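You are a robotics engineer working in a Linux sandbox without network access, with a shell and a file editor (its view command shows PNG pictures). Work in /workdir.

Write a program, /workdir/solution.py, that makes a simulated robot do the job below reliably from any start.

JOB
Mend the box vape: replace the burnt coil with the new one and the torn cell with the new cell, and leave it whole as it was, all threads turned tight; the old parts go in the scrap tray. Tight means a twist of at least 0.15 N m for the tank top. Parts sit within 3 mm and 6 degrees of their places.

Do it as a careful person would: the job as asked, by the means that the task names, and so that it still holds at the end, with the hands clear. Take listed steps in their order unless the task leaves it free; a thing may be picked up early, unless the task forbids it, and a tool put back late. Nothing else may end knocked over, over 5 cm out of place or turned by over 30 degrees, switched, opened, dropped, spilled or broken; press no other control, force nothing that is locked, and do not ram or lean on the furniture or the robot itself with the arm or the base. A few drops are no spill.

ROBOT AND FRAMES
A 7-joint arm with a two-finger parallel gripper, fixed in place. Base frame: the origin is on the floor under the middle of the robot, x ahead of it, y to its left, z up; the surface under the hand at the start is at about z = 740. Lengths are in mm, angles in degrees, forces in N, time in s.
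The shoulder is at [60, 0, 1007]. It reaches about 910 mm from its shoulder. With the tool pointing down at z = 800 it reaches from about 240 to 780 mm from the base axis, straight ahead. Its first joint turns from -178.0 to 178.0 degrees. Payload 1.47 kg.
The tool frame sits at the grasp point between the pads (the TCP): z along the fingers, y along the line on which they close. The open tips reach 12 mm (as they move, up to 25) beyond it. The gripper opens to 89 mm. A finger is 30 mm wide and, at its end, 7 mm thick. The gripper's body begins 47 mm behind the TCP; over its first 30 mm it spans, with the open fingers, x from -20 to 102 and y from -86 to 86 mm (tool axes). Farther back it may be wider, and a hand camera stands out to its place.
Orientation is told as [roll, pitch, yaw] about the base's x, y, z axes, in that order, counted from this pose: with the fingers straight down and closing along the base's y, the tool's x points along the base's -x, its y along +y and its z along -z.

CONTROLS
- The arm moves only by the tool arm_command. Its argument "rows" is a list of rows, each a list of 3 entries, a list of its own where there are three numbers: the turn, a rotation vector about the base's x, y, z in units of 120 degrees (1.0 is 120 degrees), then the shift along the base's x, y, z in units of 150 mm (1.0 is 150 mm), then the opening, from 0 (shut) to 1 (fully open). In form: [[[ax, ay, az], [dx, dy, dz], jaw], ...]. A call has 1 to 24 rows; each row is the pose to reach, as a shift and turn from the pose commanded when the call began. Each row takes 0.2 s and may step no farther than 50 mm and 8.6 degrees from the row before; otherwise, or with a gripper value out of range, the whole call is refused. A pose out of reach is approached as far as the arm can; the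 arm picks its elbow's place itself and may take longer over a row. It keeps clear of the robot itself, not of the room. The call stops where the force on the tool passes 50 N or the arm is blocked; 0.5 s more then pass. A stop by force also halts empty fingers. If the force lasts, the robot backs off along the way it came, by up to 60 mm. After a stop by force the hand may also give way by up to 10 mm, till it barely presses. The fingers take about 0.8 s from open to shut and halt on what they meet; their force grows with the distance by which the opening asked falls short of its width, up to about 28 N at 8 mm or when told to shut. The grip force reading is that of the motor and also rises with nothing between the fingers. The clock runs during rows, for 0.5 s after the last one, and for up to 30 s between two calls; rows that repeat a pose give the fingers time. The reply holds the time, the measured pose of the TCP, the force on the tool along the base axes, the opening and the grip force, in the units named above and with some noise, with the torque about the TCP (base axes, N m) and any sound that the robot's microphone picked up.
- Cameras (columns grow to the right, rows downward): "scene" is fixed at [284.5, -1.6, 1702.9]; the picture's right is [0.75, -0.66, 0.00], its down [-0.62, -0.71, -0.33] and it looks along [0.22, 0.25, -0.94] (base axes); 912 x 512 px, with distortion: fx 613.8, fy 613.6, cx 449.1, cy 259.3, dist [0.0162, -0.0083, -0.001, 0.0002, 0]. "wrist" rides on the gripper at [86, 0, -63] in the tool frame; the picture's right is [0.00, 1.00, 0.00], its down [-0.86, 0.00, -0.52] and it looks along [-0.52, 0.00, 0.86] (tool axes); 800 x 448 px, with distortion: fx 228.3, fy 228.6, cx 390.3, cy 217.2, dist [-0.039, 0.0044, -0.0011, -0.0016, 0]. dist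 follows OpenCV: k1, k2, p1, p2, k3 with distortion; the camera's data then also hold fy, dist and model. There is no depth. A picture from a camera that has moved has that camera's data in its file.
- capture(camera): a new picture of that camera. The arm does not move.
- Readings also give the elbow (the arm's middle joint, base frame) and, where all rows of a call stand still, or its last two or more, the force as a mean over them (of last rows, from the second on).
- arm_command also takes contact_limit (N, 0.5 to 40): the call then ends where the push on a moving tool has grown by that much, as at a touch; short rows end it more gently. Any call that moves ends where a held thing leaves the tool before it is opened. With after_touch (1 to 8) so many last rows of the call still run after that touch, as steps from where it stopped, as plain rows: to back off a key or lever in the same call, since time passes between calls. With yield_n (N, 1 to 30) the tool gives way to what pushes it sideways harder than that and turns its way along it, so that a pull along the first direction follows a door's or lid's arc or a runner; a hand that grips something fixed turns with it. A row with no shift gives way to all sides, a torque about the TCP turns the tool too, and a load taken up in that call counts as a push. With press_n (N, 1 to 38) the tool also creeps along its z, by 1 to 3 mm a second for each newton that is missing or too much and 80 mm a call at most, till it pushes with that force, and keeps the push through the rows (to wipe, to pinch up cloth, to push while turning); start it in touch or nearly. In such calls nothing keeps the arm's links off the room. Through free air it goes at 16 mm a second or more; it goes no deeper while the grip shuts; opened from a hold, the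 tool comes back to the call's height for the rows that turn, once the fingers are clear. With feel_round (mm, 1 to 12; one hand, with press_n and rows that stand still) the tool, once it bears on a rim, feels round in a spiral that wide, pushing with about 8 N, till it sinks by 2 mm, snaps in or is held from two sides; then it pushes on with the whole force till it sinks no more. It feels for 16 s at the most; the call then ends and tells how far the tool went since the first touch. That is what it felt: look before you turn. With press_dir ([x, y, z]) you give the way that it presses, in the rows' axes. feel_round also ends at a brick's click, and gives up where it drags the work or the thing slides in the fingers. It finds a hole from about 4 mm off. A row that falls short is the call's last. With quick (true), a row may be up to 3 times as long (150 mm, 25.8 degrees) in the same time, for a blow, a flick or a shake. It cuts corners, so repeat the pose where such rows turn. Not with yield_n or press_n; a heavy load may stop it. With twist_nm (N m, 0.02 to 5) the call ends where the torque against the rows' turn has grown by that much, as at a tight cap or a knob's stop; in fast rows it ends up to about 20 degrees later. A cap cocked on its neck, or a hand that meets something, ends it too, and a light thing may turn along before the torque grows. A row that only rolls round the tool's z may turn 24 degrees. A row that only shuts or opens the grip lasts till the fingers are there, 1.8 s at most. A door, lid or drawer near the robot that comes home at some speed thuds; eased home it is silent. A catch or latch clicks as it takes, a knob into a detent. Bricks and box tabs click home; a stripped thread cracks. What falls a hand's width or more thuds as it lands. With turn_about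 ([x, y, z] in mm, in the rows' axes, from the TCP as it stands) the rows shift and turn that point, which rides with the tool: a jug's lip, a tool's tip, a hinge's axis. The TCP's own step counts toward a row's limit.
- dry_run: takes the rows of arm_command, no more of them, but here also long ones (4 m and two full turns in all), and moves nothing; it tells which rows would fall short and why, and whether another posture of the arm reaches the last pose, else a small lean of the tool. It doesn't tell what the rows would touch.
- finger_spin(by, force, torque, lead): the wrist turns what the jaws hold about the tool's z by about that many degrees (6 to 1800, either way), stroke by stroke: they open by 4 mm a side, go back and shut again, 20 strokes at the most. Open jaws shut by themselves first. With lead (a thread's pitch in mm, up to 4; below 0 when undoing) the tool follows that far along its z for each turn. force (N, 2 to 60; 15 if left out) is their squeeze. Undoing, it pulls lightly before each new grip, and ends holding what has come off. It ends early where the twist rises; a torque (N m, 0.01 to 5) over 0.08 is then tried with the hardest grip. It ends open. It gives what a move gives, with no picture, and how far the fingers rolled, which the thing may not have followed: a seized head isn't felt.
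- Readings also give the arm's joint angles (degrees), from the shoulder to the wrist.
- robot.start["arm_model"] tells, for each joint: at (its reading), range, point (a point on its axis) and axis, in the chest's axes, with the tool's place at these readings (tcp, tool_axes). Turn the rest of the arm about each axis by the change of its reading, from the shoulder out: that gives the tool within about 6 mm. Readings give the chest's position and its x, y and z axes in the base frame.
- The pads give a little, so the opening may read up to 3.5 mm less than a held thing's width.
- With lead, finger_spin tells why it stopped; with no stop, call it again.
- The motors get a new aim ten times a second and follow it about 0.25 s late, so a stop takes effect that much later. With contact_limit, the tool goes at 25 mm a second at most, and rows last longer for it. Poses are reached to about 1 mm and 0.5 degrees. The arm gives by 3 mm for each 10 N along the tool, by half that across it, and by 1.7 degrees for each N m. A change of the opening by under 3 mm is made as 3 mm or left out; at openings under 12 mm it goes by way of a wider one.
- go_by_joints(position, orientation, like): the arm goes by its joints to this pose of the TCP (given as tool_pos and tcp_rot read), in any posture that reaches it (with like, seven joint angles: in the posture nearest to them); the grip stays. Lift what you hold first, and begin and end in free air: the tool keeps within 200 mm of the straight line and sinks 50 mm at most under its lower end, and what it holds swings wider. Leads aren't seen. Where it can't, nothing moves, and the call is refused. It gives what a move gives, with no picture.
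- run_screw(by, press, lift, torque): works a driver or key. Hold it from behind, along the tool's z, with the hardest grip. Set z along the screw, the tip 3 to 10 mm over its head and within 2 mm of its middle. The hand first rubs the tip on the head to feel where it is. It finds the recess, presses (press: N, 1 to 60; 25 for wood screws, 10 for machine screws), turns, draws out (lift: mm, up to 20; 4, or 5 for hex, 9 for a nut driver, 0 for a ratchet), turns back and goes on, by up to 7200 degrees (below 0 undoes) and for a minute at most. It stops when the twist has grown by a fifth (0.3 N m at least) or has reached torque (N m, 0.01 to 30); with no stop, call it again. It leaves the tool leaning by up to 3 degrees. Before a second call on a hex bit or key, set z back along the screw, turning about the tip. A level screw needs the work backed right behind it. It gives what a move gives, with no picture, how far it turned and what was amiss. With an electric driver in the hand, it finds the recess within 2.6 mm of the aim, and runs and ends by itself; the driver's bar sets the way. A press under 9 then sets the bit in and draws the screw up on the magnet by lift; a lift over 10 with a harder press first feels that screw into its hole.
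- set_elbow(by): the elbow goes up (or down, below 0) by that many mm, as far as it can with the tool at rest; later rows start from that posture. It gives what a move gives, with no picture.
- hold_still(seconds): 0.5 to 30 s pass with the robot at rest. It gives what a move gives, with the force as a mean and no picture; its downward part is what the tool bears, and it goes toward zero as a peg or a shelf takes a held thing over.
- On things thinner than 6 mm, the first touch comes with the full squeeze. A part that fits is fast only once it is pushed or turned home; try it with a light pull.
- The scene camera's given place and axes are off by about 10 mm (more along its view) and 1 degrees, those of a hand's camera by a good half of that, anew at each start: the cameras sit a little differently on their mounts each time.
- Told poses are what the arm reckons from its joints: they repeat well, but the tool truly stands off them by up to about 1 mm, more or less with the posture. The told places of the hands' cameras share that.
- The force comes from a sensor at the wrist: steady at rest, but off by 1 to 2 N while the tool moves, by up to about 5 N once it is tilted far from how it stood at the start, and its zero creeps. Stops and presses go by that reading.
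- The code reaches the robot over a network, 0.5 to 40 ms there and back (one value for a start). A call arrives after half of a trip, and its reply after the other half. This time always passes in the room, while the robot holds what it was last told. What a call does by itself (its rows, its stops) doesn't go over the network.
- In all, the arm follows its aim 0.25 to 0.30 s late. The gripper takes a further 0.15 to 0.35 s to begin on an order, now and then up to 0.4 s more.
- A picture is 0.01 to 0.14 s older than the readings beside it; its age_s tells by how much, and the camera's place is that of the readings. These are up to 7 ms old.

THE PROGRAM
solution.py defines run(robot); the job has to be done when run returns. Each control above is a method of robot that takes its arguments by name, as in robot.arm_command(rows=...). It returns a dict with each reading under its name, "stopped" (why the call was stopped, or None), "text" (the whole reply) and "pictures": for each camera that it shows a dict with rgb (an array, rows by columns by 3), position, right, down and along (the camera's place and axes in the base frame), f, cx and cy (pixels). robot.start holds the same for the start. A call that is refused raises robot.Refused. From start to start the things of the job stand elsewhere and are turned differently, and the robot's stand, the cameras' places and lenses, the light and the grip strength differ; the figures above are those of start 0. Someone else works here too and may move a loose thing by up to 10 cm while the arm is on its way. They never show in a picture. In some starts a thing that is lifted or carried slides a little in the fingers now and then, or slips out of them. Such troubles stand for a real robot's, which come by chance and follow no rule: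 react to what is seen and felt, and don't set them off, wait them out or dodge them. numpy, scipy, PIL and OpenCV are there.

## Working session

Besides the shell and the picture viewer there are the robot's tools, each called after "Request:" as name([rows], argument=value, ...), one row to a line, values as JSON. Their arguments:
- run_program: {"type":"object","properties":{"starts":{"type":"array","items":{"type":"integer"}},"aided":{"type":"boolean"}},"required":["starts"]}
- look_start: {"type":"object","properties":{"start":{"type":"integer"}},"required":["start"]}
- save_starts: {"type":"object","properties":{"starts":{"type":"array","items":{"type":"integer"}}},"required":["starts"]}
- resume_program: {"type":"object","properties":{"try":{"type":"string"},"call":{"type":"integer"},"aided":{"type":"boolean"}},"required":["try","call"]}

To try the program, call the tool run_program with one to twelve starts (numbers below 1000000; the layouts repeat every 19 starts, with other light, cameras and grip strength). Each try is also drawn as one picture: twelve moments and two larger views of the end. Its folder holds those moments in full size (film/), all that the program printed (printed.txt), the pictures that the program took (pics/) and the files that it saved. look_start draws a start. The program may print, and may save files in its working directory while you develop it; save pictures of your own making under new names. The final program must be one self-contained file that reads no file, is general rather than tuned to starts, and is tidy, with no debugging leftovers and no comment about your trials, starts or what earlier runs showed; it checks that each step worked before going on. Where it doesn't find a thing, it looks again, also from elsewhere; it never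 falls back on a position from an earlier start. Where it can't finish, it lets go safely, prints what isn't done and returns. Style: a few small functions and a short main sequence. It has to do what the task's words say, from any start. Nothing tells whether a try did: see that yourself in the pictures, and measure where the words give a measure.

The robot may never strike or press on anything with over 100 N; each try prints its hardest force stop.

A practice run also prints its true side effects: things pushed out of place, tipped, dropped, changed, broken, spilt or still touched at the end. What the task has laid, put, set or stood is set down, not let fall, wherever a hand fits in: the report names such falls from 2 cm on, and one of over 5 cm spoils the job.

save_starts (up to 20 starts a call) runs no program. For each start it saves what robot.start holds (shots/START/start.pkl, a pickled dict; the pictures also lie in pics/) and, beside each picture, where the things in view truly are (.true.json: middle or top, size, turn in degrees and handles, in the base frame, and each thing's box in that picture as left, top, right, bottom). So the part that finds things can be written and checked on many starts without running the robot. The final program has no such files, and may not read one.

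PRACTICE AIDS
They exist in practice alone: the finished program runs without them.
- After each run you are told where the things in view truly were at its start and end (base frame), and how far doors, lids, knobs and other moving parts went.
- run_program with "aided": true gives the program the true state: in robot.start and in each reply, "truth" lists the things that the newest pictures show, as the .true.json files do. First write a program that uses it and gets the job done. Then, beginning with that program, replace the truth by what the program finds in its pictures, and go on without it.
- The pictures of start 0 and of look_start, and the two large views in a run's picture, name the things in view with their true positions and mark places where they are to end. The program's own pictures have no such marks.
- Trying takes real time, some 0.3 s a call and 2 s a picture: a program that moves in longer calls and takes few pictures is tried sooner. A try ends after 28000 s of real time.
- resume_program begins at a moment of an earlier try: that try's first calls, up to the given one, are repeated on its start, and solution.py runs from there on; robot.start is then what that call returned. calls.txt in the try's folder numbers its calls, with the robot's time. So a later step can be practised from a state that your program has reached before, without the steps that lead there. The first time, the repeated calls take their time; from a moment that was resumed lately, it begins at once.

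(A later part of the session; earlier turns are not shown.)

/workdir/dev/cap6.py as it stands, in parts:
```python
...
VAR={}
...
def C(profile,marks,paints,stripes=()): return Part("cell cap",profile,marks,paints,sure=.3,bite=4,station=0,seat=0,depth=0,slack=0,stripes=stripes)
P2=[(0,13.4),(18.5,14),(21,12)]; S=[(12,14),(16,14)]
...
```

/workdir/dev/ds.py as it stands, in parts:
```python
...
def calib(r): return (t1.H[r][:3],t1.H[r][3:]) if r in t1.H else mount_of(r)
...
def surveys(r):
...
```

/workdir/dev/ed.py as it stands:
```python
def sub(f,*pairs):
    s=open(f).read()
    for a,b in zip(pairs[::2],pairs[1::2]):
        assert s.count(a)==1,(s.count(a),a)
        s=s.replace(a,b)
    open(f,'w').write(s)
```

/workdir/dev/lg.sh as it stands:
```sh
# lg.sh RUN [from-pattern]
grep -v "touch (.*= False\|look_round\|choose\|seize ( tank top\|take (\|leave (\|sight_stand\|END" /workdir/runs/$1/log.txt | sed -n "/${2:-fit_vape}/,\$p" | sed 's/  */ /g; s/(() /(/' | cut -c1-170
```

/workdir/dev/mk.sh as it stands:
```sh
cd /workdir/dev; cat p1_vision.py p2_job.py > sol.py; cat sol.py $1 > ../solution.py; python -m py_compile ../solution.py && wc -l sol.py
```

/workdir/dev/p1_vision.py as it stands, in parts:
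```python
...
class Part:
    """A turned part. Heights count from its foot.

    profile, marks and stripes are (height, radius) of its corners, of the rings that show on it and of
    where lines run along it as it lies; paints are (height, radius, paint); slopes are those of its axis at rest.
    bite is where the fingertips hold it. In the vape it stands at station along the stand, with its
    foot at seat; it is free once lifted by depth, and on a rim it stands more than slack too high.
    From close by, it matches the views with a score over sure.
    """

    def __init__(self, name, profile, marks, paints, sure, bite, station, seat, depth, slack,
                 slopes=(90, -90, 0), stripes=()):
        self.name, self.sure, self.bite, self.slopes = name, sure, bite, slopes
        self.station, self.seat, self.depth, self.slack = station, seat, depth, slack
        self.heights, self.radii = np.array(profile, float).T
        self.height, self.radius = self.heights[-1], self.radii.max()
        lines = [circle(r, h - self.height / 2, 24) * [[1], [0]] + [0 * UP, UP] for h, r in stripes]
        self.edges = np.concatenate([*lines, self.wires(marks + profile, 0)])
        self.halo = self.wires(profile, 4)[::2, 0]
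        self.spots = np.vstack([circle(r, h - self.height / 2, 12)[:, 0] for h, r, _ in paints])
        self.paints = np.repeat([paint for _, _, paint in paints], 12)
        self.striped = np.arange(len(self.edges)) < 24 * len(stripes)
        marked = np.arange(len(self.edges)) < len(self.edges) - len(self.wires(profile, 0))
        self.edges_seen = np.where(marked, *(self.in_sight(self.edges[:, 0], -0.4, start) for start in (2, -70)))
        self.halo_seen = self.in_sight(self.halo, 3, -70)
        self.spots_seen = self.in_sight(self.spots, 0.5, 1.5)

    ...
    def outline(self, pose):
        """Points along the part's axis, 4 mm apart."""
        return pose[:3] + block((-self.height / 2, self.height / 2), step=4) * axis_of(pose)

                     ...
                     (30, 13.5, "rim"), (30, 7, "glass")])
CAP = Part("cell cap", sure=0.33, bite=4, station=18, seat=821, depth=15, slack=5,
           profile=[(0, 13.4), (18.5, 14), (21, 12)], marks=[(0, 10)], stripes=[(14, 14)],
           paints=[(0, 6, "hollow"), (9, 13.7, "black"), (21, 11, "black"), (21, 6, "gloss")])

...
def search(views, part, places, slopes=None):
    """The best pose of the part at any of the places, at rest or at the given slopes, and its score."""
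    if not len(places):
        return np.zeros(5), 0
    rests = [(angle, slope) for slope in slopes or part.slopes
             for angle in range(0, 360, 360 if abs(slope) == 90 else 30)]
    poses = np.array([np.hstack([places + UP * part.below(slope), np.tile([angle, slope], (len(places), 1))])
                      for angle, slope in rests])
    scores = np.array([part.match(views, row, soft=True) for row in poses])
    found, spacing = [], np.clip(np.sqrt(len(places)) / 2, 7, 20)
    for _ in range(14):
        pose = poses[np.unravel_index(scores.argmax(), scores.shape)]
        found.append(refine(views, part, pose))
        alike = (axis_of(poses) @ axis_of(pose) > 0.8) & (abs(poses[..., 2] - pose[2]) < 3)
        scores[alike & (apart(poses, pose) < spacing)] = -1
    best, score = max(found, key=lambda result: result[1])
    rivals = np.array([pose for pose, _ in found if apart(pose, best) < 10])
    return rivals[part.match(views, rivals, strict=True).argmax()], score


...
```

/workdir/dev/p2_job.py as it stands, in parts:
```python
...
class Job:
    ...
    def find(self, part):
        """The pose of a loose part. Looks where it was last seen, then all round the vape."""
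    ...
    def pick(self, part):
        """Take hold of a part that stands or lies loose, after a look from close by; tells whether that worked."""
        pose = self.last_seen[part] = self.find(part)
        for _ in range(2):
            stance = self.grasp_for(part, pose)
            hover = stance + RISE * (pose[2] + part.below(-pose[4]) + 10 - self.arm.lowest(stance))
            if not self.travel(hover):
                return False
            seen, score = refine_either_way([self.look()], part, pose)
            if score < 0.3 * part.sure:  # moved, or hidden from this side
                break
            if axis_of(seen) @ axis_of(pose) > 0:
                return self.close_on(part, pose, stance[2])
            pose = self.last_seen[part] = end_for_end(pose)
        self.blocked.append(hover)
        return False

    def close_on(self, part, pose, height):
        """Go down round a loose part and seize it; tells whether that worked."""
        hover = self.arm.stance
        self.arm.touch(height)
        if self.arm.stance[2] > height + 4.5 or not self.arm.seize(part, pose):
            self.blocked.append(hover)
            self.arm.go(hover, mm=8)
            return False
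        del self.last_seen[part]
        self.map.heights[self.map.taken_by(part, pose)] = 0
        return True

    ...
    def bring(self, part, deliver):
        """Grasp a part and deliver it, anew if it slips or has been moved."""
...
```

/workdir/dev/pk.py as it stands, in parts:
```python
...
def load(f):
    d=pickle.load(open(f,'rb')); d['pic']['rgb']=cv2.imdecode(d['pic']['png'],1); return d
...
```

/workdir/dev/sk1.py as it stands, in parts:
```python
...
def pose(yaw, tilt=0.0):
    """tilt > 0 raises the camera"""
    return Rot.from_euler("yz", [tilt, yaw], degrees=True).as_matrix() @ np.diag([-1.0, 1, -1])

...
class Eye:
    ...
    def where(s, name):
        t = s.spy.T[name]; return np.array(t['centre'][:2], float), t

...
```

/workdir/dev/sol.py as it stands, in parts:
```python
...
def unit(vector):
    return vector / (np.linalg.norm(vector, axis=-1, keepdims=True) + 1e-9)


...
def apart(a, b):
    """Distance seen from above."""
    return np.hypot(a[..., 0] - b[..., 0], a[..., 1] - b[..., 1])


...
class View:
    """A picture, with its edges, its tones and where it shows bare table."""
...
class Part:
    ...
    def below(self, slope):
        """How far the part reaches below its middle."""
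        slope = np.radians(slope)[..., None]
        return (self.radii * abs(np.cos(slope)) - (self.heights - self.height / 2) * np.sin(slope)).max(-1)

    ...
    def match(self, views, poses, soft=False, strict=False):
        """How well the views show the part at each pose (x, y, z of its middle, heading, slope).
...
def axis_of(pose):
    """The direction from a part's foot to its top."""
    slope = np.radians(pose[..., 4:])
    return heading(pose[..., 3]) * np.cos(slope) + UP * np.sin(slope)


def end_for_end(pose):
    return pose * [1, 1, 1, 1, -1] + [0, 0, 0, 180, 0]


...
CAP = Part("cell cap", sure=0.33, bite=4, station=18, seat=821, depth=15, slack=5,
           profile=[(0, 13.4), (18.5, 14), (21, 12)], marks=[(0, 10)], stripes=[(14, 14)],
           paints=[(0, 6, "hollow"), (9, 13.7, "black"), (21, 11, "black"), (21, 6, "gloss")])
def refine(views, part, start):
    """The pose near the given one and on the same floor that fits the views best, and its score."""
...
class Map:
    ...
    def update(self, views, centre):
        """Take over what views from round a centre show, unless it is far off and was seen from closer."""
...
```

```bash
cd /workdir/dev && cat > cap11.py <<'E'
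from cap6 import *
import sol
if not os.path.exists('/tmp/capv3.pkl'):
    Y=[]
    for r in sorted(glob.glob('../runs/048*')):
        seen=set(); m=calib(r)[1]
        for fs in surveys(r):
            d=pickle.load(open(fs[-1],'rb')); t=d['truth'].get('cell cap')
            if t is None or t['centre'][2]>757 or t['tilt']<170 or d['w']<40 or apart(np.array(t['centre']),np.array(d['pos']))>130: continue
            key=tuple(np.array(t['centre'][:2])//3)
            if key in seen: continue
            seen.add(key); k=int(os.path.basename(fs[-1])[1:4]); hov=glob.glob(f'{r}/v{k+1:03d}_pick.pkl') if k!=143 else []
            Y.append((r,[load(f)['pic'] for f in fs],[load(f)['pic'] for f in hov],m,np.r_[t['centre'][:2],750.5,0,-90]))
    pickle.dump(Y,open('/tmp/capv3.pkl','wb'))
X=X+pickle.load(open('/tmp/capv3.pkl','rb'))
H=(0,6,"hollow"); F=(9,13.7,"black")
VAR.update(d3=CAP,d4=C(P2,[(0,10)],[H,F,(21,6,"gloss")],[(14,14)]),d5=C(P2,[(0,13.4)],[H,F,(21,6,"gloss")],[(14,14)]))
def full(i):
    r,a,b,m,p=X[i]; V=[View(x,m) for x in a]; Hs=[View(x,m) for x in b]; fl=740 if p[2]-CAP.below(p[4])<742 else 744; out=[]
    for P in VAR.values():
        def R(h,s): 
            q,s=refine(V,P,np.r_[p[:2],fl+P.below(s),h,s]); return s,P.match(V,q[None],strict=True)[0]
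        S=[R(0,90),R(0,-90)]+([R(p[3],0),R(p[3]+180,0)] if p[4]==0 else [np.max([R(h,0) for h in range(0,360,90)],0)]*2)
        ok=Hs and i!=21 and abs(unit(Hs[0].place-p[:3])@axis_of(p))>0.4
        out.append(S+[[refine(Hs,P,p.copy())[1],refine(Hs,P,end_for_end(p))[1]] if ok else [np.nan]*2])
    return out
def go():
    A=np.array(mp.Pool(2).map(full,range(len(X)),1)); sl=np.array([x[4][4] for x in X]); N=['up','down','lying','flip']
    for j,k in enumerate(VAR):
        print('==',k)
        for c,s in enumerate((90,-90,0)):
            B=A[sl==s,j]; print('  ',N[c],len(B),'score',np.sort(B[:,c,0])[:2],'hover',np.sort(B[:,4,0])[:2],np.sort(B[:,4,0]/B[:,4,1])[:6])
            for o in range(3+(c==2)):
                if o!=c: print('        vs',N[o],'plain',np.sort(B[:,c,0]/B[:,o,0])[:5],'strict',np.sort(B[:,c,1]/B[:,o,1])[:5])
if __name__=='__main__': go()
E
time python cap11.py
```

```text
== d3
   up 26 score [0.54 0.56] hover [0.2  0.22] [1.07 1.5  1.86 1.88 1.98 1.98]
        vs down plain [4.97 5.   5.15 5.24 5.51] strict [7.57 7.76 7.8  7.85 8.59]
        vs lying plain [1.48 1.5  1.53 1.53 1.55] strict [3.37 3.41 3.6  3.63 3.72]
   down 15 score [0.41 0.41] hover [0.29 0.34] [0.74 1.02 1.18 1.39 1.39 1.49]
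        vs up plain [0.98 1.   1.11 1.19 1.21] strict [0.75 0.75 0.8  0.89 0.96]
        vs lying plain [1.09 1.11 1.12 1.19 1.25] strict [1.42 1.76 1.77 1.8  2.08]
   lying 38 score [0.42 0.43] hover [0.25 0.31] [0.65 0.82 1.   1.18 1.23 1.47]
        vs up plain [0.95 0.98 1.   1.03 1.09] strict [1.23 1.24 1.3  1.38 1.4 ]
        vs down plain [4.48 4.51 4.69 4.71 4.72] strict [ 7.97  8.66  9.21  9.82 10.06]
        vs flip plain [0.83 0.97 0.97 1.01 1.05] strict [0.95 1.05 1.07 1.12 1.13]
== d4
   up 26 score [0.54 0.57] hover [0.16 0.25] [0.98 1.41 1.79 1.83 2.09 2.09]
        vs down plain [4.77 4.97 5.14 5.27 5.48] strict [7.23 7.81 7.81 7.86 8.67]
        vs lying plain [1.38 1.43 1.54 1.54 1.55] strict [3.03 3.24 3.61 3.62 3.79]
   down 15 score [0.41 0.41] hover [0.29 0.34] [0.76 1.08 1.27 1.48 1.51 1.56]
        vs up plain [1.43 1.46 1.48 1.63 1.82] strict [1.1  1.12 1.25 1.31 1.52]
        vs lying plain [1.09 1.11 1.13 1.24 1.29] strict [1.59 1.78 1.79 1.82 2.05]
   lying 38 score [0.42 0.43] hover [0.25 0.28] [0.79 0.8  1.   1.16 1.33 1.41]
        vs up plain [0.88 0.95 0.97 0.99 1.02] strict [1.13 1.16 1.24 1.28 1.34]
        vs down plain [4.43 4.71 4.75 4.86 4.87] strict [ 7.69  8.71  9.31  9.86 10.06]
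        vs flip plain [0.82 0.98 1.   1.   1.01] strict [0.93 1.01 1.08 1.08 1.11]
== d5
   up 26 score [0.54 0.57] hover [0.15 0.25] [0.91 1.28 1.62 1.64 1.91 1.91]
        vs down plain [4.38 4.44 4.62 4.74 5.01] strict [5.53 5.54 5.66 5.75 6.33]
        vs lying plain [1.38 1.44 1.56 1.59 1.62] strict [3.05 3.27 3.63 3.74 3.9 ]
   down 15 score [0.44 0.44] hover [0.3  0.35] [0.82 1.14 1.46 1.57 1.57 1.69]
        vs up plain [1.53 1.62 1.64 1.78 1.95] strict [1.36 1.4  1.53 1.6  1.85]
        vs lying plain [1.21 1.23 1.24 1.32 1.41] strict [1.84 2.25 2.28 2.3  2.49]
   lying 38 score [0.42 0.45] hover [0.26 0.28] [0.58 0.72 0.98 1.25 1.43 1.44]
        vs up plain [0.89 0.99 0.99 1.   1.05] strict [1.18 1.24 1.24 1.38 1.4 ]
        vs down plain [3.86 4.16 4.45 4.48 4.53] strict [6.61 7.4  7.81 8.87 8.98]
        vs flip plain [0.82 0.97 1.01 1.04 1.04] strict [0.95 1.09 1.16 1.17 1.18]
real	1m25.559s
user	2m35.449s
sys	0m3.898s
```

```bash
cd /workdir/dev && cat > cap12.py <<'E'
from cap11 import *
VAR.clear(); Q=[H,F,(21,6,"gloss")]
VAR.update(d7=C(P2,[(0,10),(0,13.4)],Q,[(14,14)]),d8=C(P2,[(0,10),(0,13.4),(9,13.7)],Q,[(14,14)]),d9=C(P2,[(0,10),(0,13.4),(9,13.7)],Q,[(12,14),(16,14)]))
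go()
E
time python cap12.py | grep -v "vs down"
```

```text
== d7
   up 26 score [0.54 0.57] hover [0.15 0.25] [0.97 1.37 1.76 1.78 2.07 2.07]
        vs lying plain [1.42 1.44 1.56 1.59 1.61] strict [3.13 3.27 3.73 3.76 3.84]
   down 15 score [0.41 0.41] hover [0.29 0.34] [0.79 1.11 1.33 1.45 1.55 1.6 ]
        vs up plain [1.44 1.48 1.52 1.65 1.85] strict [1.14 1.16 1.29 1.32 1.58]
        vs lying plain [1.11 1.15 1.16 1.29 1.32] strict [1.55 1.91 1.92 1.92 2.21]
   lying 38 score [0.41 0.45] hover [0.26 0.28] [0.63 0.84 0.93 1.17 1.43 1.49]
        vs up plain [0.87 0.97 0.99 1.   1.01] strict [1.15 1.2  1.23 1.35 1.37]
        vs flip plain [0.81 0.98 0.99 1.01 1.02] strict [0.92 1.03 1.04 1.09 1.1 ]
== d8
   up 26 score [0.51 0.54] hover [0.15 0.24] [0.94 1.33 1.71 1.72 2.   2.  ]
        vs lying plain [1.46 1.52 1.61 1.62 1.62] strict [3.31 3.7  3.86 3.93 4.07]
   down 15 score [0.4  0.41] hover [0.28 0.32] [0.82 1.13 1.37 1.49 1.56 1.66]
        vs up plain [1.5  1.51 1.54 1.67 1.77] strict [1.18 1.21 1.36 1.46 2.71]
        vs lying plain [1.17 1.2  1.22 1.31 1.34] strict [1.55 2.12 2.16 2.25 2.33]
   lying 38 score [0.39 0.42] hover [0.24 0.27] [0.62 0.81 0.93 1.2  1.4  1.42]
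        vs up plain [0.82 0.89 0.91 0.92 0.97] strict [0.97 0.98 1.02 1.11 1.18]
        vs flip plain [0.85 1.01 1.02 1.03 1.04] strict [1.05 1.1  1.11 1.19 1.22]
== d9
   up 26 score [0.51 0.54] hover [0.15 0.24] [0.97 1.38 1.76 1.77 2.06 2.06]
        vs lying plain [1.47 1.54 1.64 1.65 1.66] strict [3.48 3.89 4.11 4.17 4.26]
   down 15 score [0.39 0.4 ] hover [0.27 0.32] [0.8  1.11 1.35 1.44 1.53 1.62]
        vs up plain [1.46 1.47 1.5  1.63 1.72] strict [1.11 1.12 1.27 1.32 2.45]
        vs lying plain [1.16 1.19 1.19 1.3  1.32] strict [1.53 2.05 2.08 2.18 2.3 ]
   lying 38 score [0.38 0.41] hover [0.24 0.26] [0.62 0.9  0.92 1.21 1.37 1.38]
        vs up plain [0.81 0.87 0.9  0.9  0.95] strict [0.92 0.93 0.94 1.04 1.08]
        vs flip plain [0.87 1.02 1.02 1.02 1.03] strict [1.08 1.12 1.14 1.2  1.2 ]
real	1m30.218s
user	2m50.867s
sys	0m2.730s
```

```bash
cd /workdir/dev && python - <<'E'
from ed import sub
sub('p1_vision.py',
'''    From close by, it matches the views with a score over sure.
''','''    From close by, it matches the views with a score over sure. If it passes too easily for standing
    upright, that pose counts only for the share upright against the others.
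''',
'''stripes=()):
        self.name, self.sure, self.bite, self.slopes = name, sure, bite, slopes
''','''stripes=(), upright=1.0):
        self.name, self.sure, self.upright, self.bite, self.slopes = name, sure, upright, bite, slopes
''',
'sure=0.33, ','sure=0.3, upright=0.6, ',
'(21, 11, "black"), ','',
'''    return rivals[part.match(views, rivals, strict=True).argmax()], score
''','''    odds = part.match(views, rivals, strict=True) * np.where(rivals[:, 4] == 90, part.upright, 1)
    return rivals[odds.argmax()], score
''')
sub('p2_job.py',
'''        pose = self.last_seen[part] = self.find(part)
        for _ in range(2):
''','''        pose = self.last_seen[part] = self.find(part)
        if self.blocked and self.make_room(part, pose):
            return False
        for _ in range(2):
''',
'''    def close_on(self, part, pose, height):
''','''    def make_room(self, part, pose):
        """Move aside a taller part that stands close to this one; tells whether there was one."""
        for other, there in self.last_seen.items():
            if there[2] > pose[2] + 2 and apart(part.outline(pose), there).min() < part.radius + other.radius + 30:
                self.bring(other, self.put)
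                return True
        return False

    def close_on(self, part, pose, height):
''')
E
sh mk.sh; cat mkres.py; grep -n "^27[0-9] " ../runs/048_start1/calls.txt | head -4
```

```text
1152 sol.py
# mkres.py RUN CALL PART DELIVER : program that goes on from a moment of a try
from ds import *
r='../runs/'+sys.argv[1]; call=int(sys.argv[2]); vape,m=calib(r); T={}
for row in pickle.load(open(r+'/trace.pkl','rb')):
    if row[0]<=call: T.update(row[9])
N={'tank top':'TOP','tank glass':'GLASS','cell cap':'CAP','burnt coil':'OLD_COIL','torn cell':'OLD_CELL','new coil':'NEW_COIL','new cell':'NEW_CELL'}
fit=[N[n] for n in N if n in T and T[n][0][2]>795 and N[n]!=sys.argv[3]]
seen={N[n]:[*T[n][0][:2],740+PARTS[n].height/2,0,90] for n in N if n in T and T[n][0][2]<795 and N[n]!=sys.argv[3]}
code=f'''
def run(robot):
    job=Job(robot); job.vape=np.array({vape.tolist()}); job.mount=np.array({m.tolist()}); job.map=Map(job.vape)
    job.fitted={{{",".join(f+":0" for f in fit)}}}; job.last_seen={{{",".join(f"{k}:np.array({v})" for k,v in seen.items())}}}
    job.last_seen[{sys.argv[3]}]=np.r_[job.arm.stance[:3],0,90]; job.arm.opening=job.arm.state["grip_width"]
    job.survey(job.vape); job.bring({sys.argv[3]},job.{sys.argv[4]}); print("done")
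'''
open('../solution.py','w').write(open('sol.py').read()+code+open('spy.py').read())
270:270 496.1 s arm_command
271:271 500.1 s arm_command
272:272 501.2 s arm_command
273:273 505.3 s arm_command
```

```bash
cd /workdir/dev && python mkres.py 048_start1 272 NEW_COIL seat && grep -n "job.fitted=" ../solution.py | cut -c1-400
```

```text
1156:    job.fitted={CAP:0}; job.last_seen={TOP:np.array([567.0, 69.0, np.float64(766.75), 0, 90]),GLASS:np.array([520.0, -24.0, np.float64(755.0), 0, 90]),OLD_COIL:np.array([647.0, -77.0, np.float64(752.0), 0, 90]),NEW_CELL:np.array([724.0, 302.0, np.float64(772.5), 0, 90])}
```

Request:
resume_program(try="048_start1", call=272, aided=true)

```text
start 1: the program ran to its end; ended at 783 s after 145 calls; force stops 0; side effects: none; picture: runs/049_start1/film.png
truly, at the start (base frame, mm): new coil middle [610.0, 147.0, 752.0], turned 69.0 degrees; tank glass middle [670.0, 93.0, 845.0], turned -90.0 degrees; new cell middle [724.0, 302.0, 772.0], turned -52.0 degrees; tank top middle [670.0, 93.0, 853.0], turned -90.0 degrees; drip tip middle [670.0, 93.0, 878.0], turned -90.0 degrees; cell cap middle [670.0, 57.0, 831.0], turned -90.0 degrees; scrap top [660.0, -115.0, 744.0], turned -90.0 degrees; thumb nut middle [590.0, -290.0, 747.0], turned -90.0 degrees; thumb nut middle [650.0, -290.0, 747.0], turned -90.0 degrees; bearing bar middle [635.0, -360.0, 747.0], turned -90.0 degrees; bearing bar middle [635.0, -415.0, 747.0], turned -90.0 degrees; side frame middle [635.0, -475.0, 775.0], turned -90.0 degrees
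truly, at the end (base frame, mm): new coil middle [671.0, 92.0, 837.0], turned 14.0 degrees; tank glass middle [520.0, -24.0, 755.0], turned -93.0 degrees; new cell middle [724.0, 302.0, 772.0], turned -52.0 degrees; tank top middle [538.0, 151.0, 760.0], turned 28.0 degrees; drip tip middle [538.0, 151.0, 785.0], turned 28.0 degrees; cell cap middle [671.0, 56.0, 831.0], turned -90.0 degrees; burnt coil middle [647.0, -77.0, 756.0], turned -88.0 degrees; scrap top [660.0, -115.0, 744.0], turned -90.0 degrees; box vape middle [671.0, 74.0, 790.0], turned -90.0 degrees; spares holder middle [640.0, 245.0, 753.0], turned -90.0 degrees; vape leaflet middle [889.0, 84.0, 873.0], turned -100.0 degrees; scrap tray middle [660.0, -115.0, 750.0], turned -90.0 degrees; thumb nut middle [650.0, -290.0, 747.0], turned -90.0 degrees; thumb nut middle [710.0, -290.0, 747.0], turned -90.0 degrees; thumb nut middle [590.0, -290.0, 747.0], turned -90.0 degrees; thumb nut middle [770.0, -290.0, 747.0], turned -90.0 degrees
done
```

```bash
cd /workdir/dev && sh mk.sh; (cat sol.py spy.py; echo "N_DROP=3; NEAR=(40,130); WEIGHTS=[1,1.5,.3,1.5,1.5,1,4,.3,.7,4]"; cat inject.py) > ../solution.py
```

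```text
1152 sol.py
```

Request:
run_program(starts=[50,1,74,83,3,5,10,13,86,89], aided=true)

```text
start 50: the program ran to its end; ended at 1250 s after 676 calls; force stops 0; side effects: none; picture: runs/050_start50/film.png
truly, at the start (base frame, mm): new coil middle [647.0, 353.0, 752.0], turned -109.0 degrees; tank glass middle [570.0, 93.0, 845.0], turned -90.0 degrees; new cell middle [426.0, 110.0, 772.0], turned -131.0 degrees; tank top middle [570.0, 93.0, 853.0], turned -90.0 degrees; drip tip middle [570.0, 93.0, 878.0], turned -90.0 degrees; cell cap middle [570.0, 57.0, 831.0], turned -90.0 degrees; scrap top [560.0, -115.0, 744.0], turned -90.0 degrees; thumb nut middle [490.0, -290.0, 747.0], turned -90.0 degrees; thumb nut middle [550.0, -290.0, 747.0], turned -90.0 degrees; scrap tray middle [560.0, -115.0, 750.0], turned -90.0 degrees; bearing bar middle [535.0, -360.0, 747.0], turned -90.0 degrees; thumb nut middle [610.0, -290.0, 747.0], turned -90.0 degrees; bearing bar middle [535.0, -415.0, 747.0], turned -90.0 degrees; thumb nut middle [670.0, -290.0, 747.0], turned -90.0 degrees; box vape middle [570.0, 75.0, 790.0], turned -90.0 degrees; side frame middle [535.0, -475.0, 775.0], turned -90.0 degrees
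truly, at the end (base frame, mm): tank glass middle [570.0, 93.0, 845.0], turned -132.0 degrees; tank top middle [570.0, 93.0, 853.0], turned -61.0 degrees; drip tip middle [570.0, 93.0, 878.0], turned -61.0 degrees; cell cap middle [570.0, 57.0, 831.0], turned 11.0 degrees; burnt coil middle [567.0, -99.0, 756.0], turned -149.0 degrees; torn cell middle [536.0, -83.0, 776.0], turned -88.0 degrees; scrap top [560.0, -115.0, 744.0], turned -90.0 degrees; scrap tray middle [560.0, -115.0, 750.0], turned -90.0 degrees; box vape middle [570.0, 75.0, 790.0], turned -90.0 degrees; vape leaflet middle [793.0, 21.0, 873.0], turned -96.0 degrees; thumb nut middle [550.0, -290.0, 747.0], turned -90.0 degrees; thumb nut middle [490.0, -290.0, 747.0], turned -90.0 degrees; thumb nut middle [610.0, -290.0, 747.0], turned -90.0 degrees; thumb nut middle [670.0, -290.0, 747.0], turned -90.0 degrees; bearing bar middle [535.0, -360.0, 747.0], turned -90.0 degrees; spares holder middle [540.0, 245.0, 753.0], turned -90.0 degrees
The vape is mended and the old parts are in the scrap tray.

start 1: the program ran to its end; ended at 1237 s after 685 calls; force stops 0; side effects: none; picture: runs/050_start1/film.png
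truly, at the start (base frame, mm): new coil middle [610.0, 147.0, 752.0], turned 69.0 degrees; tank glass middle [670.0, 93.0, 845.0], turned -90.0 degrees; new cell middle [724.0, 302.0, 772.0], turned -52.0 degrees; tank top middle [670.0, 93.0, 853.0], turned -90.0 degrees; drip tip middle [670.0, 93.0, 878.0], turned -90.0 degrees; cell cap middle [670.0, 57.0, 831.0], turned -90.0 degrees; scrap top [660.0, -115.0, 744.0], turned -90.0 degrees; thumb nut middle [590.0, -290.0, 747.0], turned -90.0 degrees; thumb nut middle [650.0, -290.0, 747.0], turned -90.0 degrees; bearing bar middle [635.0, -360.0, 747.0], turned -90.0 degrees; bearing bar middle [635.0, -415.0, 747.0], turned -90.0 degrees; side frame middle [635.0, -475.0, 775.0], turned -90.0 degrees
truly, at the end (base frame, mm): tank glass middle [670.0, 92.0, 845.0], turned 153.0 degrees; tank top middle [670.0, 92.0, 853.0], turned 124.0 degrees; drip tip middle [670.0, 92.0, 878.0], turned 124.0 degrees; cell cap middle [670.0, 56.0, 831.0], turned -135.0 degrees; burnt coil middle [663.0, -106.0, 756.0], turned -88.0 degrees; torn cell middle [646.0, -74.0, 776.0], turned -83.0 degrees; scrap top [660.0, -115.0, 744.0], turned -90.0 degrees; scrap tray middle [660.0, -115.0, 750.0], turned -90.0 degrees; box vape middle [670.0, 74.0, 790.0], turned -90.0 degrees; thumb nut middle [650.0, -290.0, 747.0], turned -90.0 degrees; vape leaflet middle [889.0, 84.0, 873.0], turned -100.0 degrees; thumb nut middle [590.0, -290.0, 747.0], turned -90.0 degrees; thumb nut middle [710.0, -290.0, 747.0], turned -90.0 degrees; thumb nut middle [770.0, -290.0, 747.0], turned -90.0 degrees; spares holder middle [640.0, 245.0, 753.0], turned -90.0 degrees; bearing bar middle [635.0, -360.0, 747.0], turned -90.0 degrees
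The vape is mended and the old parts are in the scrap tray.

start 74: the program ran to its end; ended at 575 s after 315 calls; force stops 0; side effects: none; picture: runs/050_start74/film.png
truly, at the start (base frame, mm): new coil middle [325.0, 446.0, 752.0], turned 32.0 degrees; tank glass middle [479.0, 469.0, 845.0], turned -45.0 degrees; new cell middle [284.0, 513.0, 772.0], turned 48.0 degrees; tank top middle [479.0, 469.0, 853.0], turned -45.0 degrees; drip tip middle [479.0, 469.0, 878.0], turned -45.0 degrees; cell cap middle [504.0, 443.0, 831.0], turned -45.0 degrees; scrap top [619.0, 315.0, 744.0], turned -45.0 degrees
truly, at the end (base frame, mm): new coil middle [340.0, 504.0, 752.0], turned 25.0 degrees; tank glass middle [392.0, 432.0, 755.0], turned -172.0 degrees; new cell middle [284.0, 513.0, 772.0], turned 48.0 degrees; tank top middle [480.0, 323.0, 754.0], turned 167.0 degrees; drip tip middle [457.0, 332.0, 759.0], turned 167.0 degrees; cell cap middle [504.0, 444.0, 831.0], turned -44.0 degrees; burnt coil middle [616.0, 319.0, 756.0], turned -51.0 degrees; scrap top [619.0, 315.0, 744.0], turned -45.0 degrees; box vape middle [491.0, 456.0, 790.0], turned -44.0 degrees; scrap tray middle [619.0, 315.0, 750.0], turned -45.0 degrees; vape leaflet middle [663.0, 627.0, 873.0], turned -65.0 degrees; thumb nut middle [735.0, 184.0, 747.0], turned -45.0 degrees; thumb nut middle [778.0, 226.0, 747.0], turned -45.0 degrees; thumb nut middle [693.0, 141.0, 747.0], turned -45.0 degrees; spares holder middle [350.0, 555.0, 753.0], turned -45.0 degrees; thumb nut middle [820.0, 269.0, 747.0], turned -45.0 degrees
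Stopped: the new coil was not found. Not done: fit the new coil; fit the glass; fit the tank top; turn it tight; pull off the cell cap; scrap the torn cell; fit the new cell; fit the cell cap; press it home; check that the old parts are in the tray

start 83: the program ran to its end; ended at 524 s after 273 calls; force stops 0; side effects: none; picture: runs/050_start83/film.png
truly, at the start (base frame, mm): new coil middle [394.0, 144.0, 752.0], turned 48.0 degrees; tank glass middle [570.0, 93.0, 845.0], turned -90.0 degrees; new cell middle [507.0, -82.0, 772.0], turned -104.0 degrees; tank top middle [570.0, 93.0, 853.0], turned -90.0 degrees; drip tip middle [570.0, 93.0, 878.0], turned -90.0 degrees; cell cap middle [570.0, 57.0, 831.0], turned -90.0 degrees; scrap top [488.0, 99.0, 744.0], turned -87.0 degrees; spares holder middle [540.0, 245.0, 753.0], turned -90.0 degrees
truly, at the end (base frame, mm): 
Stopped: it found no way there; nothing moved. Not done: fit the glass; fit the tank top; turn it tight; pull off the cell cap; scrap the torn cell; fit the new cell; fit the cell cap; press it home; check that the old parts are in the tray

start 3: the program ran to its end; ended at 1330 s after 729 calls; force stops 0; side effects: none; picture: runs/050_start3/film.png
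truly, at the start (base frame, mm): new coil middle [516.0, -172.0, 752.0], turned -50.0 degrees; tank glass middle [620.0, -157.0, 845.0], turned -90.0 degrees; new cell middle [701.0, 76.0, 772.0], turned 161.0 degrees; tank top middle [620.0, -157.0, 853.0], turned -90.0 degrees; drip tip middle [620.0, -157.0, 878.0], turned -90.0 degrees; cell cap middle [620.0, -193.0, 831.0], turned -90.0 degrees; scrap top [610.0, -365.0, 744.0], turned -90.0 degrees; box vape middle [620.0, -175.0, 790.0], turned -90.0 degrees; spares holder middle [590.0, -5.0, 753.0], turned -90.0 degrees
truly, at the end (base frame, mm): tank glass middle [620.0, -157.0, 845.0], turned -139.0 degrees; tank top middle [620.0, -158.0, 853.0], turned -30.0 degrees; drip tip middle [620.0, -158.0, 878.0], turned -30.0 degrees; cell cap middle [620.0, -194.0, 831.0], turned -75.0 degrees; burnt coil middle [614.0, -346.0, 756.0], turned -170.0 degrees; torn cell middle [581.0, -331.0, 776.0], turned -92.0 degrees; scrap top [610.0, -365.0, 744.0], turned -90.0 degrees; scrap tray middle [610.0, -365.0, 750.0], turned -90.0 degrees; box vape middle [620.0, -176.0, 790.0], turned -90.0 degrees; vape leaflet middle [775.0, -274.0, 873.0], turned -90.0 degrees; thumb nut middle [600.0, -540.0, 747.0], turned -90.0 degrees; thumb nut middle [540.0, -540.0, 747.0], turned -90.0 degrees; thumb nut middle [660.0, -540.0, 747.0], turned -90.0 degrees; thumb nut middle [720.0, -540.0, 747.0], turned -90.0 degrees; spares holder middle [590.0, -5.0, 753.0], turned -90.0 degrees; bearing bar middle [585.0, -610.0, 747.0], turned -90.0 degrees
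The vape is mended and the old parts are in the scrap tray.

start 5: the program ran to its end; ended at 1380 s after 754 calls; force stops 0; side effects: none; picture: runs/050_start5/film.png
truly, at the start (base frame, mm): new coil middle [467.0, 354.0, 752.0], turned -69.0 degrees; tank glass middle [620.0, 193.0, 845.0], turned -90.0 degrees; new cell middle [701.0, 294.0, 772.0], turned 166.0 degrees; tank top middle [620.0, 193.0, 853.0], turned -90.0 degrees; drip tip middle [620.0, 193.0, 878.0], turned -90.0 degrees; cell cap middle [620.0, 157.0, 831.0], turned -90.0 degrees; scrap top [610.0, -15.0, 744.0], turned -90.0 degrees; box vape middle [620.0, 175.0, 790.0], turned -90.0 degrees; spares holder middle [590.0, 345.0, 753.0], turned -90.0 degrees
truly, at the end (base frame, mm): tank glass middle [620.0, 193.0, 845.0], turned -90.0 degrees; tank top middle [620.0, 193.0, 853.0], turned 121.0 degrees; cell cap middle [620.0, 157.0, 831.0], turned -8.0 degrees; burnt coil middle [614.0, -51.0, 756.0], turned 95.0 degrees; torn cell middle [630.0, 12.0, 776.0], turned -96.0 degrees; scrap top [610.0, -15.0, 744.0], turned -90.0 degrees; scrap tray middle [610.0, -15.0, 750.0], turned -90.0 degrees; box vape middle [620.0, 175.0, 790.0], turned -90.0 degrees; thumb nut middle [600.0, -190.0, 747.0], turned -90.0 degrees; thumb nut middle [660.0, -190.0, 747.0], turned -90.0 degrees; thumb nut middle [720.0, -190.0, 747.0], turned -90.0 degrees; vape leaflet middle [876.0, 182.0, 873.0], turned -88.0 degrees; bearing bar middle [585.0, -260.0, 747.0], turned -90.0 degrees; spares holder middle [590.0, 345.0, 753.0], turned -90.0 degrees; mill hopper middle [720.0, -295.0, 761.0], turned -90.0 degrees
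The vape is mended and the old parts are in the scrap tray.

start 10: the program ran to its end; ended at 985 s after 568 calls; force stops 0; side effects: none; picture: runs/050_start10/film.png
truly, at the start (base frame, mm): new coil middle [657.0, 270.0, 752.0], turned -120.0 degrees; tank glass middle [670.0, 193.0, 845.0], turned -90.0 degrees; new cell middle [562.0, 289.0, 777.0], turned -103.0 degrees; tank top middle [670.0, 193.0, 853.0], turned -90.0 degrees; drip tip middle [670.0, 193.0, 878.0], turned -90.0 degrees; cell cap middle [670.0, 157.0, 831.0], turned -90.0 degrees; scrap top [660.0, -15.0, 744.0], turned -90.0 degrees; thumb nut middle [590.0, -190.0, 747.0], turned -90.0 degrees; thumb nut middle [650.0, -190.0, 747.0], turned -90.0 degrees; bearing bar middle [635.0, -260.0, 747.0], turned -90.0 degrees; scrap tray middle [660.0, -15.0, 750.0], turned -90.0 degrees
truly, at the end (base frame, mm): tank glass middle [670.0, 192.0, 845.0], turned 60.0 degrees; new cell middle [562.0, 289.0, 777.0], turned -103.0 degrees; tank top middle [670.0, 192.0, 853.0], turned -74.0 degrees; drip tip middle [670.0, 192.0, 878.0], turned -74.0 degrees; cell cap middle [511.0, 155.0, 754.0], turned 26.0 degrees; burnt coil middle [654.0, -5.0, 756.0], turned -141.0 degrees; torn cell middle [660.0, 145.0, 853.0], turned -88.0 degrees; scrap top [660.0, -15.0, 744.0], turned -90.0 degrees; scrap tray middle [660.0, -15.0, 750.0], turned -90.0 degrees; box vape middle [670.0, 174.0, 790.0], turned -90.0 degrees; vape leaflet middle [923.0, 109.0, 873.0], turned -108.0 degrees; thumb nut middle [650.0, -190.0, 747.0], turned -90.0 degrees; thumb nut middle [710.0, -190.0, 747.0], turned -90.0 degrees; thumb nut middle [590.0, -190.0, 747.0], turned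 -90.0 degrees; thumb nut middle [770.0, -190.0, 747.0], turned -90.0 degrees; spares holder middle [578.0, 291.0, 753.0], turned -63.0 degrees
Stopped: the torn cell was not found. Not done: scrap the torn cell; fit the new cell; fit the cell cap; press it home; check that the old parts are in the tray

start 13: the program ran to its end; ended at 276 s after 140 calls; force stops 0; side effects: none; picture: runs/050_start13/film.png
truly, at the start (base frame, mm): new coil middle [508.0, 71.0, 752.0], turned 68.0 degrees; tank glass middle [570.0, 143.0, 845.0], turned -90.0 degrees; new cell middle [497.0, 449.0, 772.0], turned 110.0 degrees; tank top middle [570.0, 143.0, 853.0], turned -90.0 degrees; drip tip middle [570.0, 143.0, 878.0], turned -90.0 degrees; cell cap middle [570.0, 107.0, 831.0], turned -90.0 degrees; scrap top [560.0, -65.0, 744.0], turned -90.0 degrees; thumb nut middle [490.0, -240.0, 747.0], turned -90.0 degrees; thumb nut middle [550.0, -240.0, 747.0], turned -90.0 degrees; bearing bar middle [535.0, -310.0, 747.0], turned -90.0 degrees; bearing bar middle [535.0, -365.0, 747.0], turned -90.0 degrees; thumb nut middle [610.0, -240.0, 747.0], turned -90.0 degrees; side frame middle [535.0, -425.0, 775.0], turned -90.0 degrees; scrap tray middle [560.0, -65.0, 750.0], turned -90.0 degrees
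truly, at the end (base frame, mm): new coil middle [508.0, 71.0, 752.0], turned 68.0 degrees; tank glass middle [570.0, 143.0, 845.0], turned -89.0 degrees; new cell middle [497.0, 449.0, 772.0], turned 110.0 degrees; tank top middle [435.0, 205.0, 753.0], turned -18.0 degrees; drip tip middle [427.0, 182.0, 758.0], turned -18.0 degrees; cell cap middle [570.0, 107.0, 831.0], turned -89.0 degrees; burnt coil middle [570.0, 143.0, 837.0], turned -89.0 degrees; scrap top [560.0, -65.0, 744.0], turned -90.0 degrees; box vape middle [570.0, 125.0, 790.0], turned -89.0 degrees; spares holder middle [540.0, 295.0, 753.0], turned -90.0 degrees; scrap tray middle [560.0, -65.0, 750.0], turned -90.0 degrees; vape leaflet middle [800.0, 137.0, 873.0], turned -76.0 degrees
Stopped: it found no way there; nothing moved. Not done: unscrew the tank top; lift off the glass; scrap the burnt coil; fit the new coil; fit the glass; fit the tank top; turn it tight; pull off the cell cap; scrap the torn cell; fit the new cell; fit the cell cap; press it home; check that the old parts are in the tray

start 86: the program ran to its end; ended at 1357 s after 748 calls; force stops 0; side effects: vp cell cap on the floor; picture: runs/050_start86/film.png
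truly, at the start (base frame, mm): new coil middle [657.0, 270.0, 752.0], turned -120.0 degrees; tank glass middle [670.0, 193.0, 845.0], turned -90.0 degrees; new cell middle [562.0, 289.0, 777.0], turned -103.0 degrees; tank top middle [670.0, 193.0, 853.0], turned -90.0 degrees; drip tip middle [670.0, 193.0, 878.0], turned -90.0 degrees; cell cap middle [670.0, 157.0, 831.0], turned -90.0 degrees; scrap top [660.0, -15.0, 744.0], turned -90.0 degrees
truly, at the end (base frame, mm): tank glass middle [670.0, 192.0, 845.0], turned 25.0 degrees; new cell middle [670.0, 157.0, 803.0], turned 50.0 degrees; tank top middle [670.0, 193.0, 853.0], turned 124.0 degrees; drip tip middle [670.0, 193.0, 878.0], turned 124.0 degrees; burnt coil middle [656.0, 1.0, 756.0], turned -80.0 degrees; torn cell middle [640.0, -31.0, 776.0], turned -142.0 degrees; scrap top [660.0, -15.0, 744.0], turned -90.0 degrees; box vape middle [670.0, 175.0, 790.0], turned -90.0 degrees; spares holder middle [578.0, 291.0, 753.0], turned -63.0 degrees; scrap tray middle [660.0, -15.0, 750.0], turned -90.0 degrees; vape leaflet middle [923.0, 109.0, 873.0], turned -108.0 degrees; thumb nut middle [650.0, -190.0, 747.0], turned -90.0 degrees; thumb nut middle [590.0, -190.0, 747.0], turned -90.0 degrees; thumb nut middle [710.0, -190.0, 747.0], turned -90.0 degrees; thumb nut middle [770.0, -190.0, 747.0], turned -90.0 degrees
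Stopped: the cell cap was not found. Not done: fit the cell cap; press it home; check that the old parts are in the tray

start 89: the program ran to its end; ended at 1245 s after 679 calls; force stops 0; side effects: none; picture: runs/050_start89/film.png
truly, at the start (base frame, mm): new coil middle [508.0, 71.0, 752.0], turned 68.0 degrees; tank glass middle [570.0, 143.0, 845.0], turned -90.0 degrees; new cell middle [497.0, 449.0, 772.0], turned 110.0 degrees; tank top middle [570.0, 143.0, 853.0], turned -90.0 degrees; drip tip middle [570.0, 143.0, 878.0], turned -90.0 degrees; cell cap middle [570.0, 107.0, 831.0], turned -90.0 degrees; scrap top [560.0, -65.0, 744.0], turned -90.0 degrees; box vape middle [570.0, 125.0, 790.0], turned -90.0 degrees; scrap tray middle [560.0, -65.0, 750.0], turned -90.0 degrees; spares holder middle [540.0, 295.0, 753.0], turned -90.0 degrees; vape leaflet middle [800.0, 137.0, 873.0], turned -76.0 degrees; thumb nut middle [490.0, -240.0, 747.0], turned -90.0 degrees
truly, at the end (base frame, mm): tank glass middle [570.0, 142.0, 845.0], turned 156.0 degrees; tank top middle [570.0, 143.0, 853.0], turned 107.0 degrees; drip tip middle [570.0, 143.0, 878.0], turned 107.0 degrees; cell cap middle [570.0, 107.0, 831.0], turned -23.0 degrees; burnt coil middle [584.0, -32.0, 756.0], turned -2.0 degrees; torn cell middle [538.0, -32.0, 776.0], turned -65.0 degrees; scrap top [561.0, -65.0, 744.0], turned -90.0 degrees; scrap tray middle [561.0, -65.0, 750.0], turned -90.0 degrees; box vape middle [570.0, 125.0, 790.0], turned -90.0 degrees; thumb nut middle [550.0, -240.0, 747.0], turned -90.0 degrees; thumb nut middle [490.0, -240.0, 747.0], turned -90.0 degrees; thumb nut middle [610.0, -240.0, 747.0], turned -90.0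 degrees; vape leaflet middle [800.0, 137.0, 873.0], turned -76.0 degrees; thumb nut middle [670.0, -240.0, 747.0], turned -90.0 degrees; bearing bar middle [535.0, -310.0, 747.0], turned -90.0 degrees; spares holder middle [540.0, 295.0, 753.0], turned -90.0 degrees
The vape is mended and the old parts are in the scrap tray.
```

```bash
cd /workdir/dev && cp ok_045.py ../solution.py; for s in 83 13; do echo == $s; sh lg.sh 050_start$s | grep -v " pick (" | tail -13 | cut -c1-165; done; echo == 74; sh lg.sh 050_start74 "bring ( new coil" | head -16 | cut -c1-150; echo == 10; sh lg.sh 050_start10 "bring ( torn cell" | head -12 | cut -c1-170; echo == 86;  grep "DROP\|MOVED cell cap\|LOST" ../runs/050_start86/log.txt | tail -4 | sed 's/  */ /g' | cut -c1-150
```

```text
== 83
#237 t=437.4 v65 SLID tank glass [-4.3 0.1 17. ] -> [-7. 0.3 16.7] tilt 179 w 29.2 tcp [410.5 -39.1 790. ]
#238 t=440.1 v65 touch ( 739.12) = True [410.6 -39. 767.2] +28.1
#252 t=461.5 v70 search (tank glass [48]) = ([413.7 -25.1 755. 0. 90. ] 0.38) err [-0.3 -0.1 0. ] tilt 179
#253 t=466.2 v70 grasp_for ( tank glass [413.7 -25.1 755. 0. 90. ]) = [413.7 -25.1 774. 0. 0. 36.5] 
#256 t=472.1 v71 refine (tank glass [413.7 -25.1 755. 0. 90. ]) = ([412.8 -25.6 755. 0. 90. ] 0.26) err [-1.2 -0.6 0. ] tilt 179
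#258 t=476.9 v71 seize ( tank glass [413.7 -25.1 755. 0. 90. ]) = True w 30.0 [ 0.1 0. 19.1]
#258 t=476.9 v71 >> seat ( tank glass)
#260 t=481.2 v71 >> swing_to ( [493.6 80. 0. ] 80.87)
#261 t=483.6 v71 >> put ( tank glass)
#261 t=483.6 v71 spot_for ( load False) = [621.6 199.7 774.1 0. 0. 197.8] 
#262 t=488.4 v71 >> swing_to ( [476. 153.1 0. ] 180.00)
#269 t=518.4 v71 touch ( 765.00) = True [622.1 199.5 774.2] +9.2
#271 t=523.7 v71 LAST time: 523.7 | tool_pos: [621.7, 199.6, 929.4] | tcp_rot: [-0.2, -0.1, -162.1] | ft_force: [-0.1, 0.3, -0.7] | moment: [-0.01, -0.01, -0.02] | g
== 13
#100 t=168.6 v32 DROP ('tank top', 'put') [522. 142. 882. -0. 0. 340.]
#107 t=185.2 v32 feel ( tank top) = None 
#118 t=201.7 v37 search (tank top [126]) = ([491.5 141.8 754.7 27.5 12. ] 0.16) err [ 7.5 13.8 0.7] tilt 78
#119 t=208.8 v37 grasp_for ( tank top [491.5 141.8 754.7 27.5 12. ]) = [479.1 143.7 770.4 0. 30. 171.5] 
#123 t=219.4 v38 refine (tank top [491.5 141.8 754.7 27.5 12. ]) = ([486.8 136.6 754.7 34.2 12. ] 0.21) err [2.8 8.6 0.7] tilt 78
#125 t=225.8 v38 >> put ( tank top)
#125 t=225.8 v38 spot_for ( load False) = [439.8 198.2 773.5 0. 15.2 244.8] 
#127 t=231.6 v38 >> swing_to ( [455.7 205.7 0. ] 220.57)
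#128 t=235.2 v38 >> put ( tank top)
#128 t=235.2 v38 spot_for ( load False) = [439.8 198.2 773.5 0. 15.2 244.8] 
#129 t=240.5 v38 >> swing_to ( [456. 205.1 0. ] 220.57)
#136 t=270.8 v38 touch ( 765.00) = True [440.5 198.4 775.3] +10.3
#138 t=275.9 v38 LAST time: 275.9 | tool_pos: [440.3, 197.7, 930.1] | tcp_rot: [-0.2, 15.2, -115.5] | ft_force: [0.3, 0.3, -0.4] | moment: [-0.01, 0.04, 0.01] | grip
== 74
#196 t=365.9 v54 >> bring ( new coil seat)
#208 t=385.4 v59 search (new coil [52]) = ([324.2 445.6 752. 0. 90. ] 0.34) err [-0.8 -0.4 0. ] tilt 0
#209 t=388.9 v59 grasp_for ( new coil [324.2 445.6 752. 0. 90. ]) = [324.2 445.6 775.5 0. 0. 354. ] 
#211 t=395.4 v59 MOVED new coil [325.0, 446.0, 752.0] -> [340.0, 504.0, 752.0] tilt 0 yaw 32.0 25.0 w 27.3 tcp [323.9 445.7 799. ]
#212 t=395.4 v60 refine (new coil [324.2 445.6 752. 0. 90. ]) = ([319. 442.1 752. 0. 90. ] 0.01) err [-21. -61.9 0. ] tilt 0
#212 t=395.4 v60 pick ( new coil) = False 
#224 t=412.6 v65 search (new coil [51]) = ([335.7 502. 746.5 129.8 0. ] 0.08) err [-4.3 -2. -5.5] tilt 0
#224 t=412.6 v65 search (new coil [2315]) = ([611.5 523.1 746.5 127. 0. ] 0.08) err [271.5 19.1 -5.5] tilt 0
#234 t=430.2 v70 search (new coil [268]) = ([327.2 604.4 750.5 151.7 0. ] 0.04) err [-12.8 100.4 -1.5] tilt 0
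#234 t=430.2 v70 search (new coil [1374]) = ([638.1 465.7 746.5 117.3 0. ] 0.12) err [298.1 -38.3 -5.5] tilt 0
#244 t=448.8 v75 search (new coil [113]) = ([619. 496.2 752. 0. 90. ] 0.11) err [279. -7.8 0. ] tilt 0
#244 t=448.8 v75 search (new coil [2302]) = ([593.4 562.4 746.5 113.5 0. ] 0.10) err [253.4 58.4 -5.5] tilt 0
#254 t=465.7 v80 search (new coil [104]) = ([598.4 550. 746.5 109.2 0. ] 0.08) err [258.4 46. -5.5] tilt 0
#254 t=465.7 v80 search (new coil [2063]) = ([647.2 429.8 746.5 118.2 0. ] 0.07) err [307.2 -74.2 -5.5] tilt 0
#264 t=484.1 v85 search (new coil [51]) = ([275.1 402.5 746.5 83.1 0. ] 0.00) err [ -64.9 -101.5 -5.5] tilt 0
#264 t=484.1 v85 search (new coil [1949]) = ([506.4 324.2 746.5 246.3 0. ] 0.07) err [ 166.4 -179.8 -5.5] tilt 0
== 10
#390 t=655.3 v82 >> bring ( torn cell put)
#408 t=693.2 v87 seize ( torn cell [670.3 156.5 803.5 0. 90. ]) = True w 18.1 [ 0.2 0. 44.4]
#409 t=695.2 v87 >> put ( torn cell)
#409 t=695.2 v87 spot_for ( load True) = [637.4 26.5 820.9 0. 0. 82.4] 
#411 t=698.5 v87 DROP ('torn cell', 'put') [665. 136. 921. 0. 0. 89.]
#416 t=704.4 v87 touch ( 857.00) = True [669.9 156.7 908.9] +51.9
#417 t=705.1 v87 feel ( torn cell) = 47.90 
#432 t=733.3 v92 touch ( 895.40) = True [669.9 156.8 909.3] +13.9
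#444 t=749.9 v97 search (torn cell [55]) = ([627.8 162.9 772.5 0. -90. ] 0.06) err [-32.2 17.9 -80.5] tilt 0
#444 t=749.9 v97 search (torn cell [2307]) = ([604.4 272.6 753. 297.1 0. ] 0.08) err [ -55.6 127.6 -100. ] tilt 0
#454 t=768.5 v102 search (torn cell [50]) = ([664.7 405. 772.5 0. 90. ] 0.02) err [ 4.7 260. -80.5] tilt 0
#454 t=768.5 v102 search (torn cell [1208]) = ([584.6 318.3 753. 290.9 0. ] 0.07) err [ -75.4 173.3 -100. ] tilt 0
== 86
#454 t=810.3 v100 DROP ('cell cap', 'put') [628. 144. 873. 0. 0. 73.]
#575 t=1044.1 v128 DROP ('cell cap', 'seat') [631. 140. 886. 0. 0. 189.]
#577 t=1046.1 v128 MOVED cell cap [453.0, -94.0, 754.0] -> [244.0, -206.0, 604.0] tilt 66 yaw 32.0 121.0 w 0.0 tcp [659.8 129.8 901.1]
#578 t=1049.7 v128 MOVED cell cap [244.0, -206.0, 604.0] -> [-155.0, -985.0, 14.0] tilt 90 yaw 121.0 165.0 w 0.0 tcp [669.4 157.6 926.2]
```

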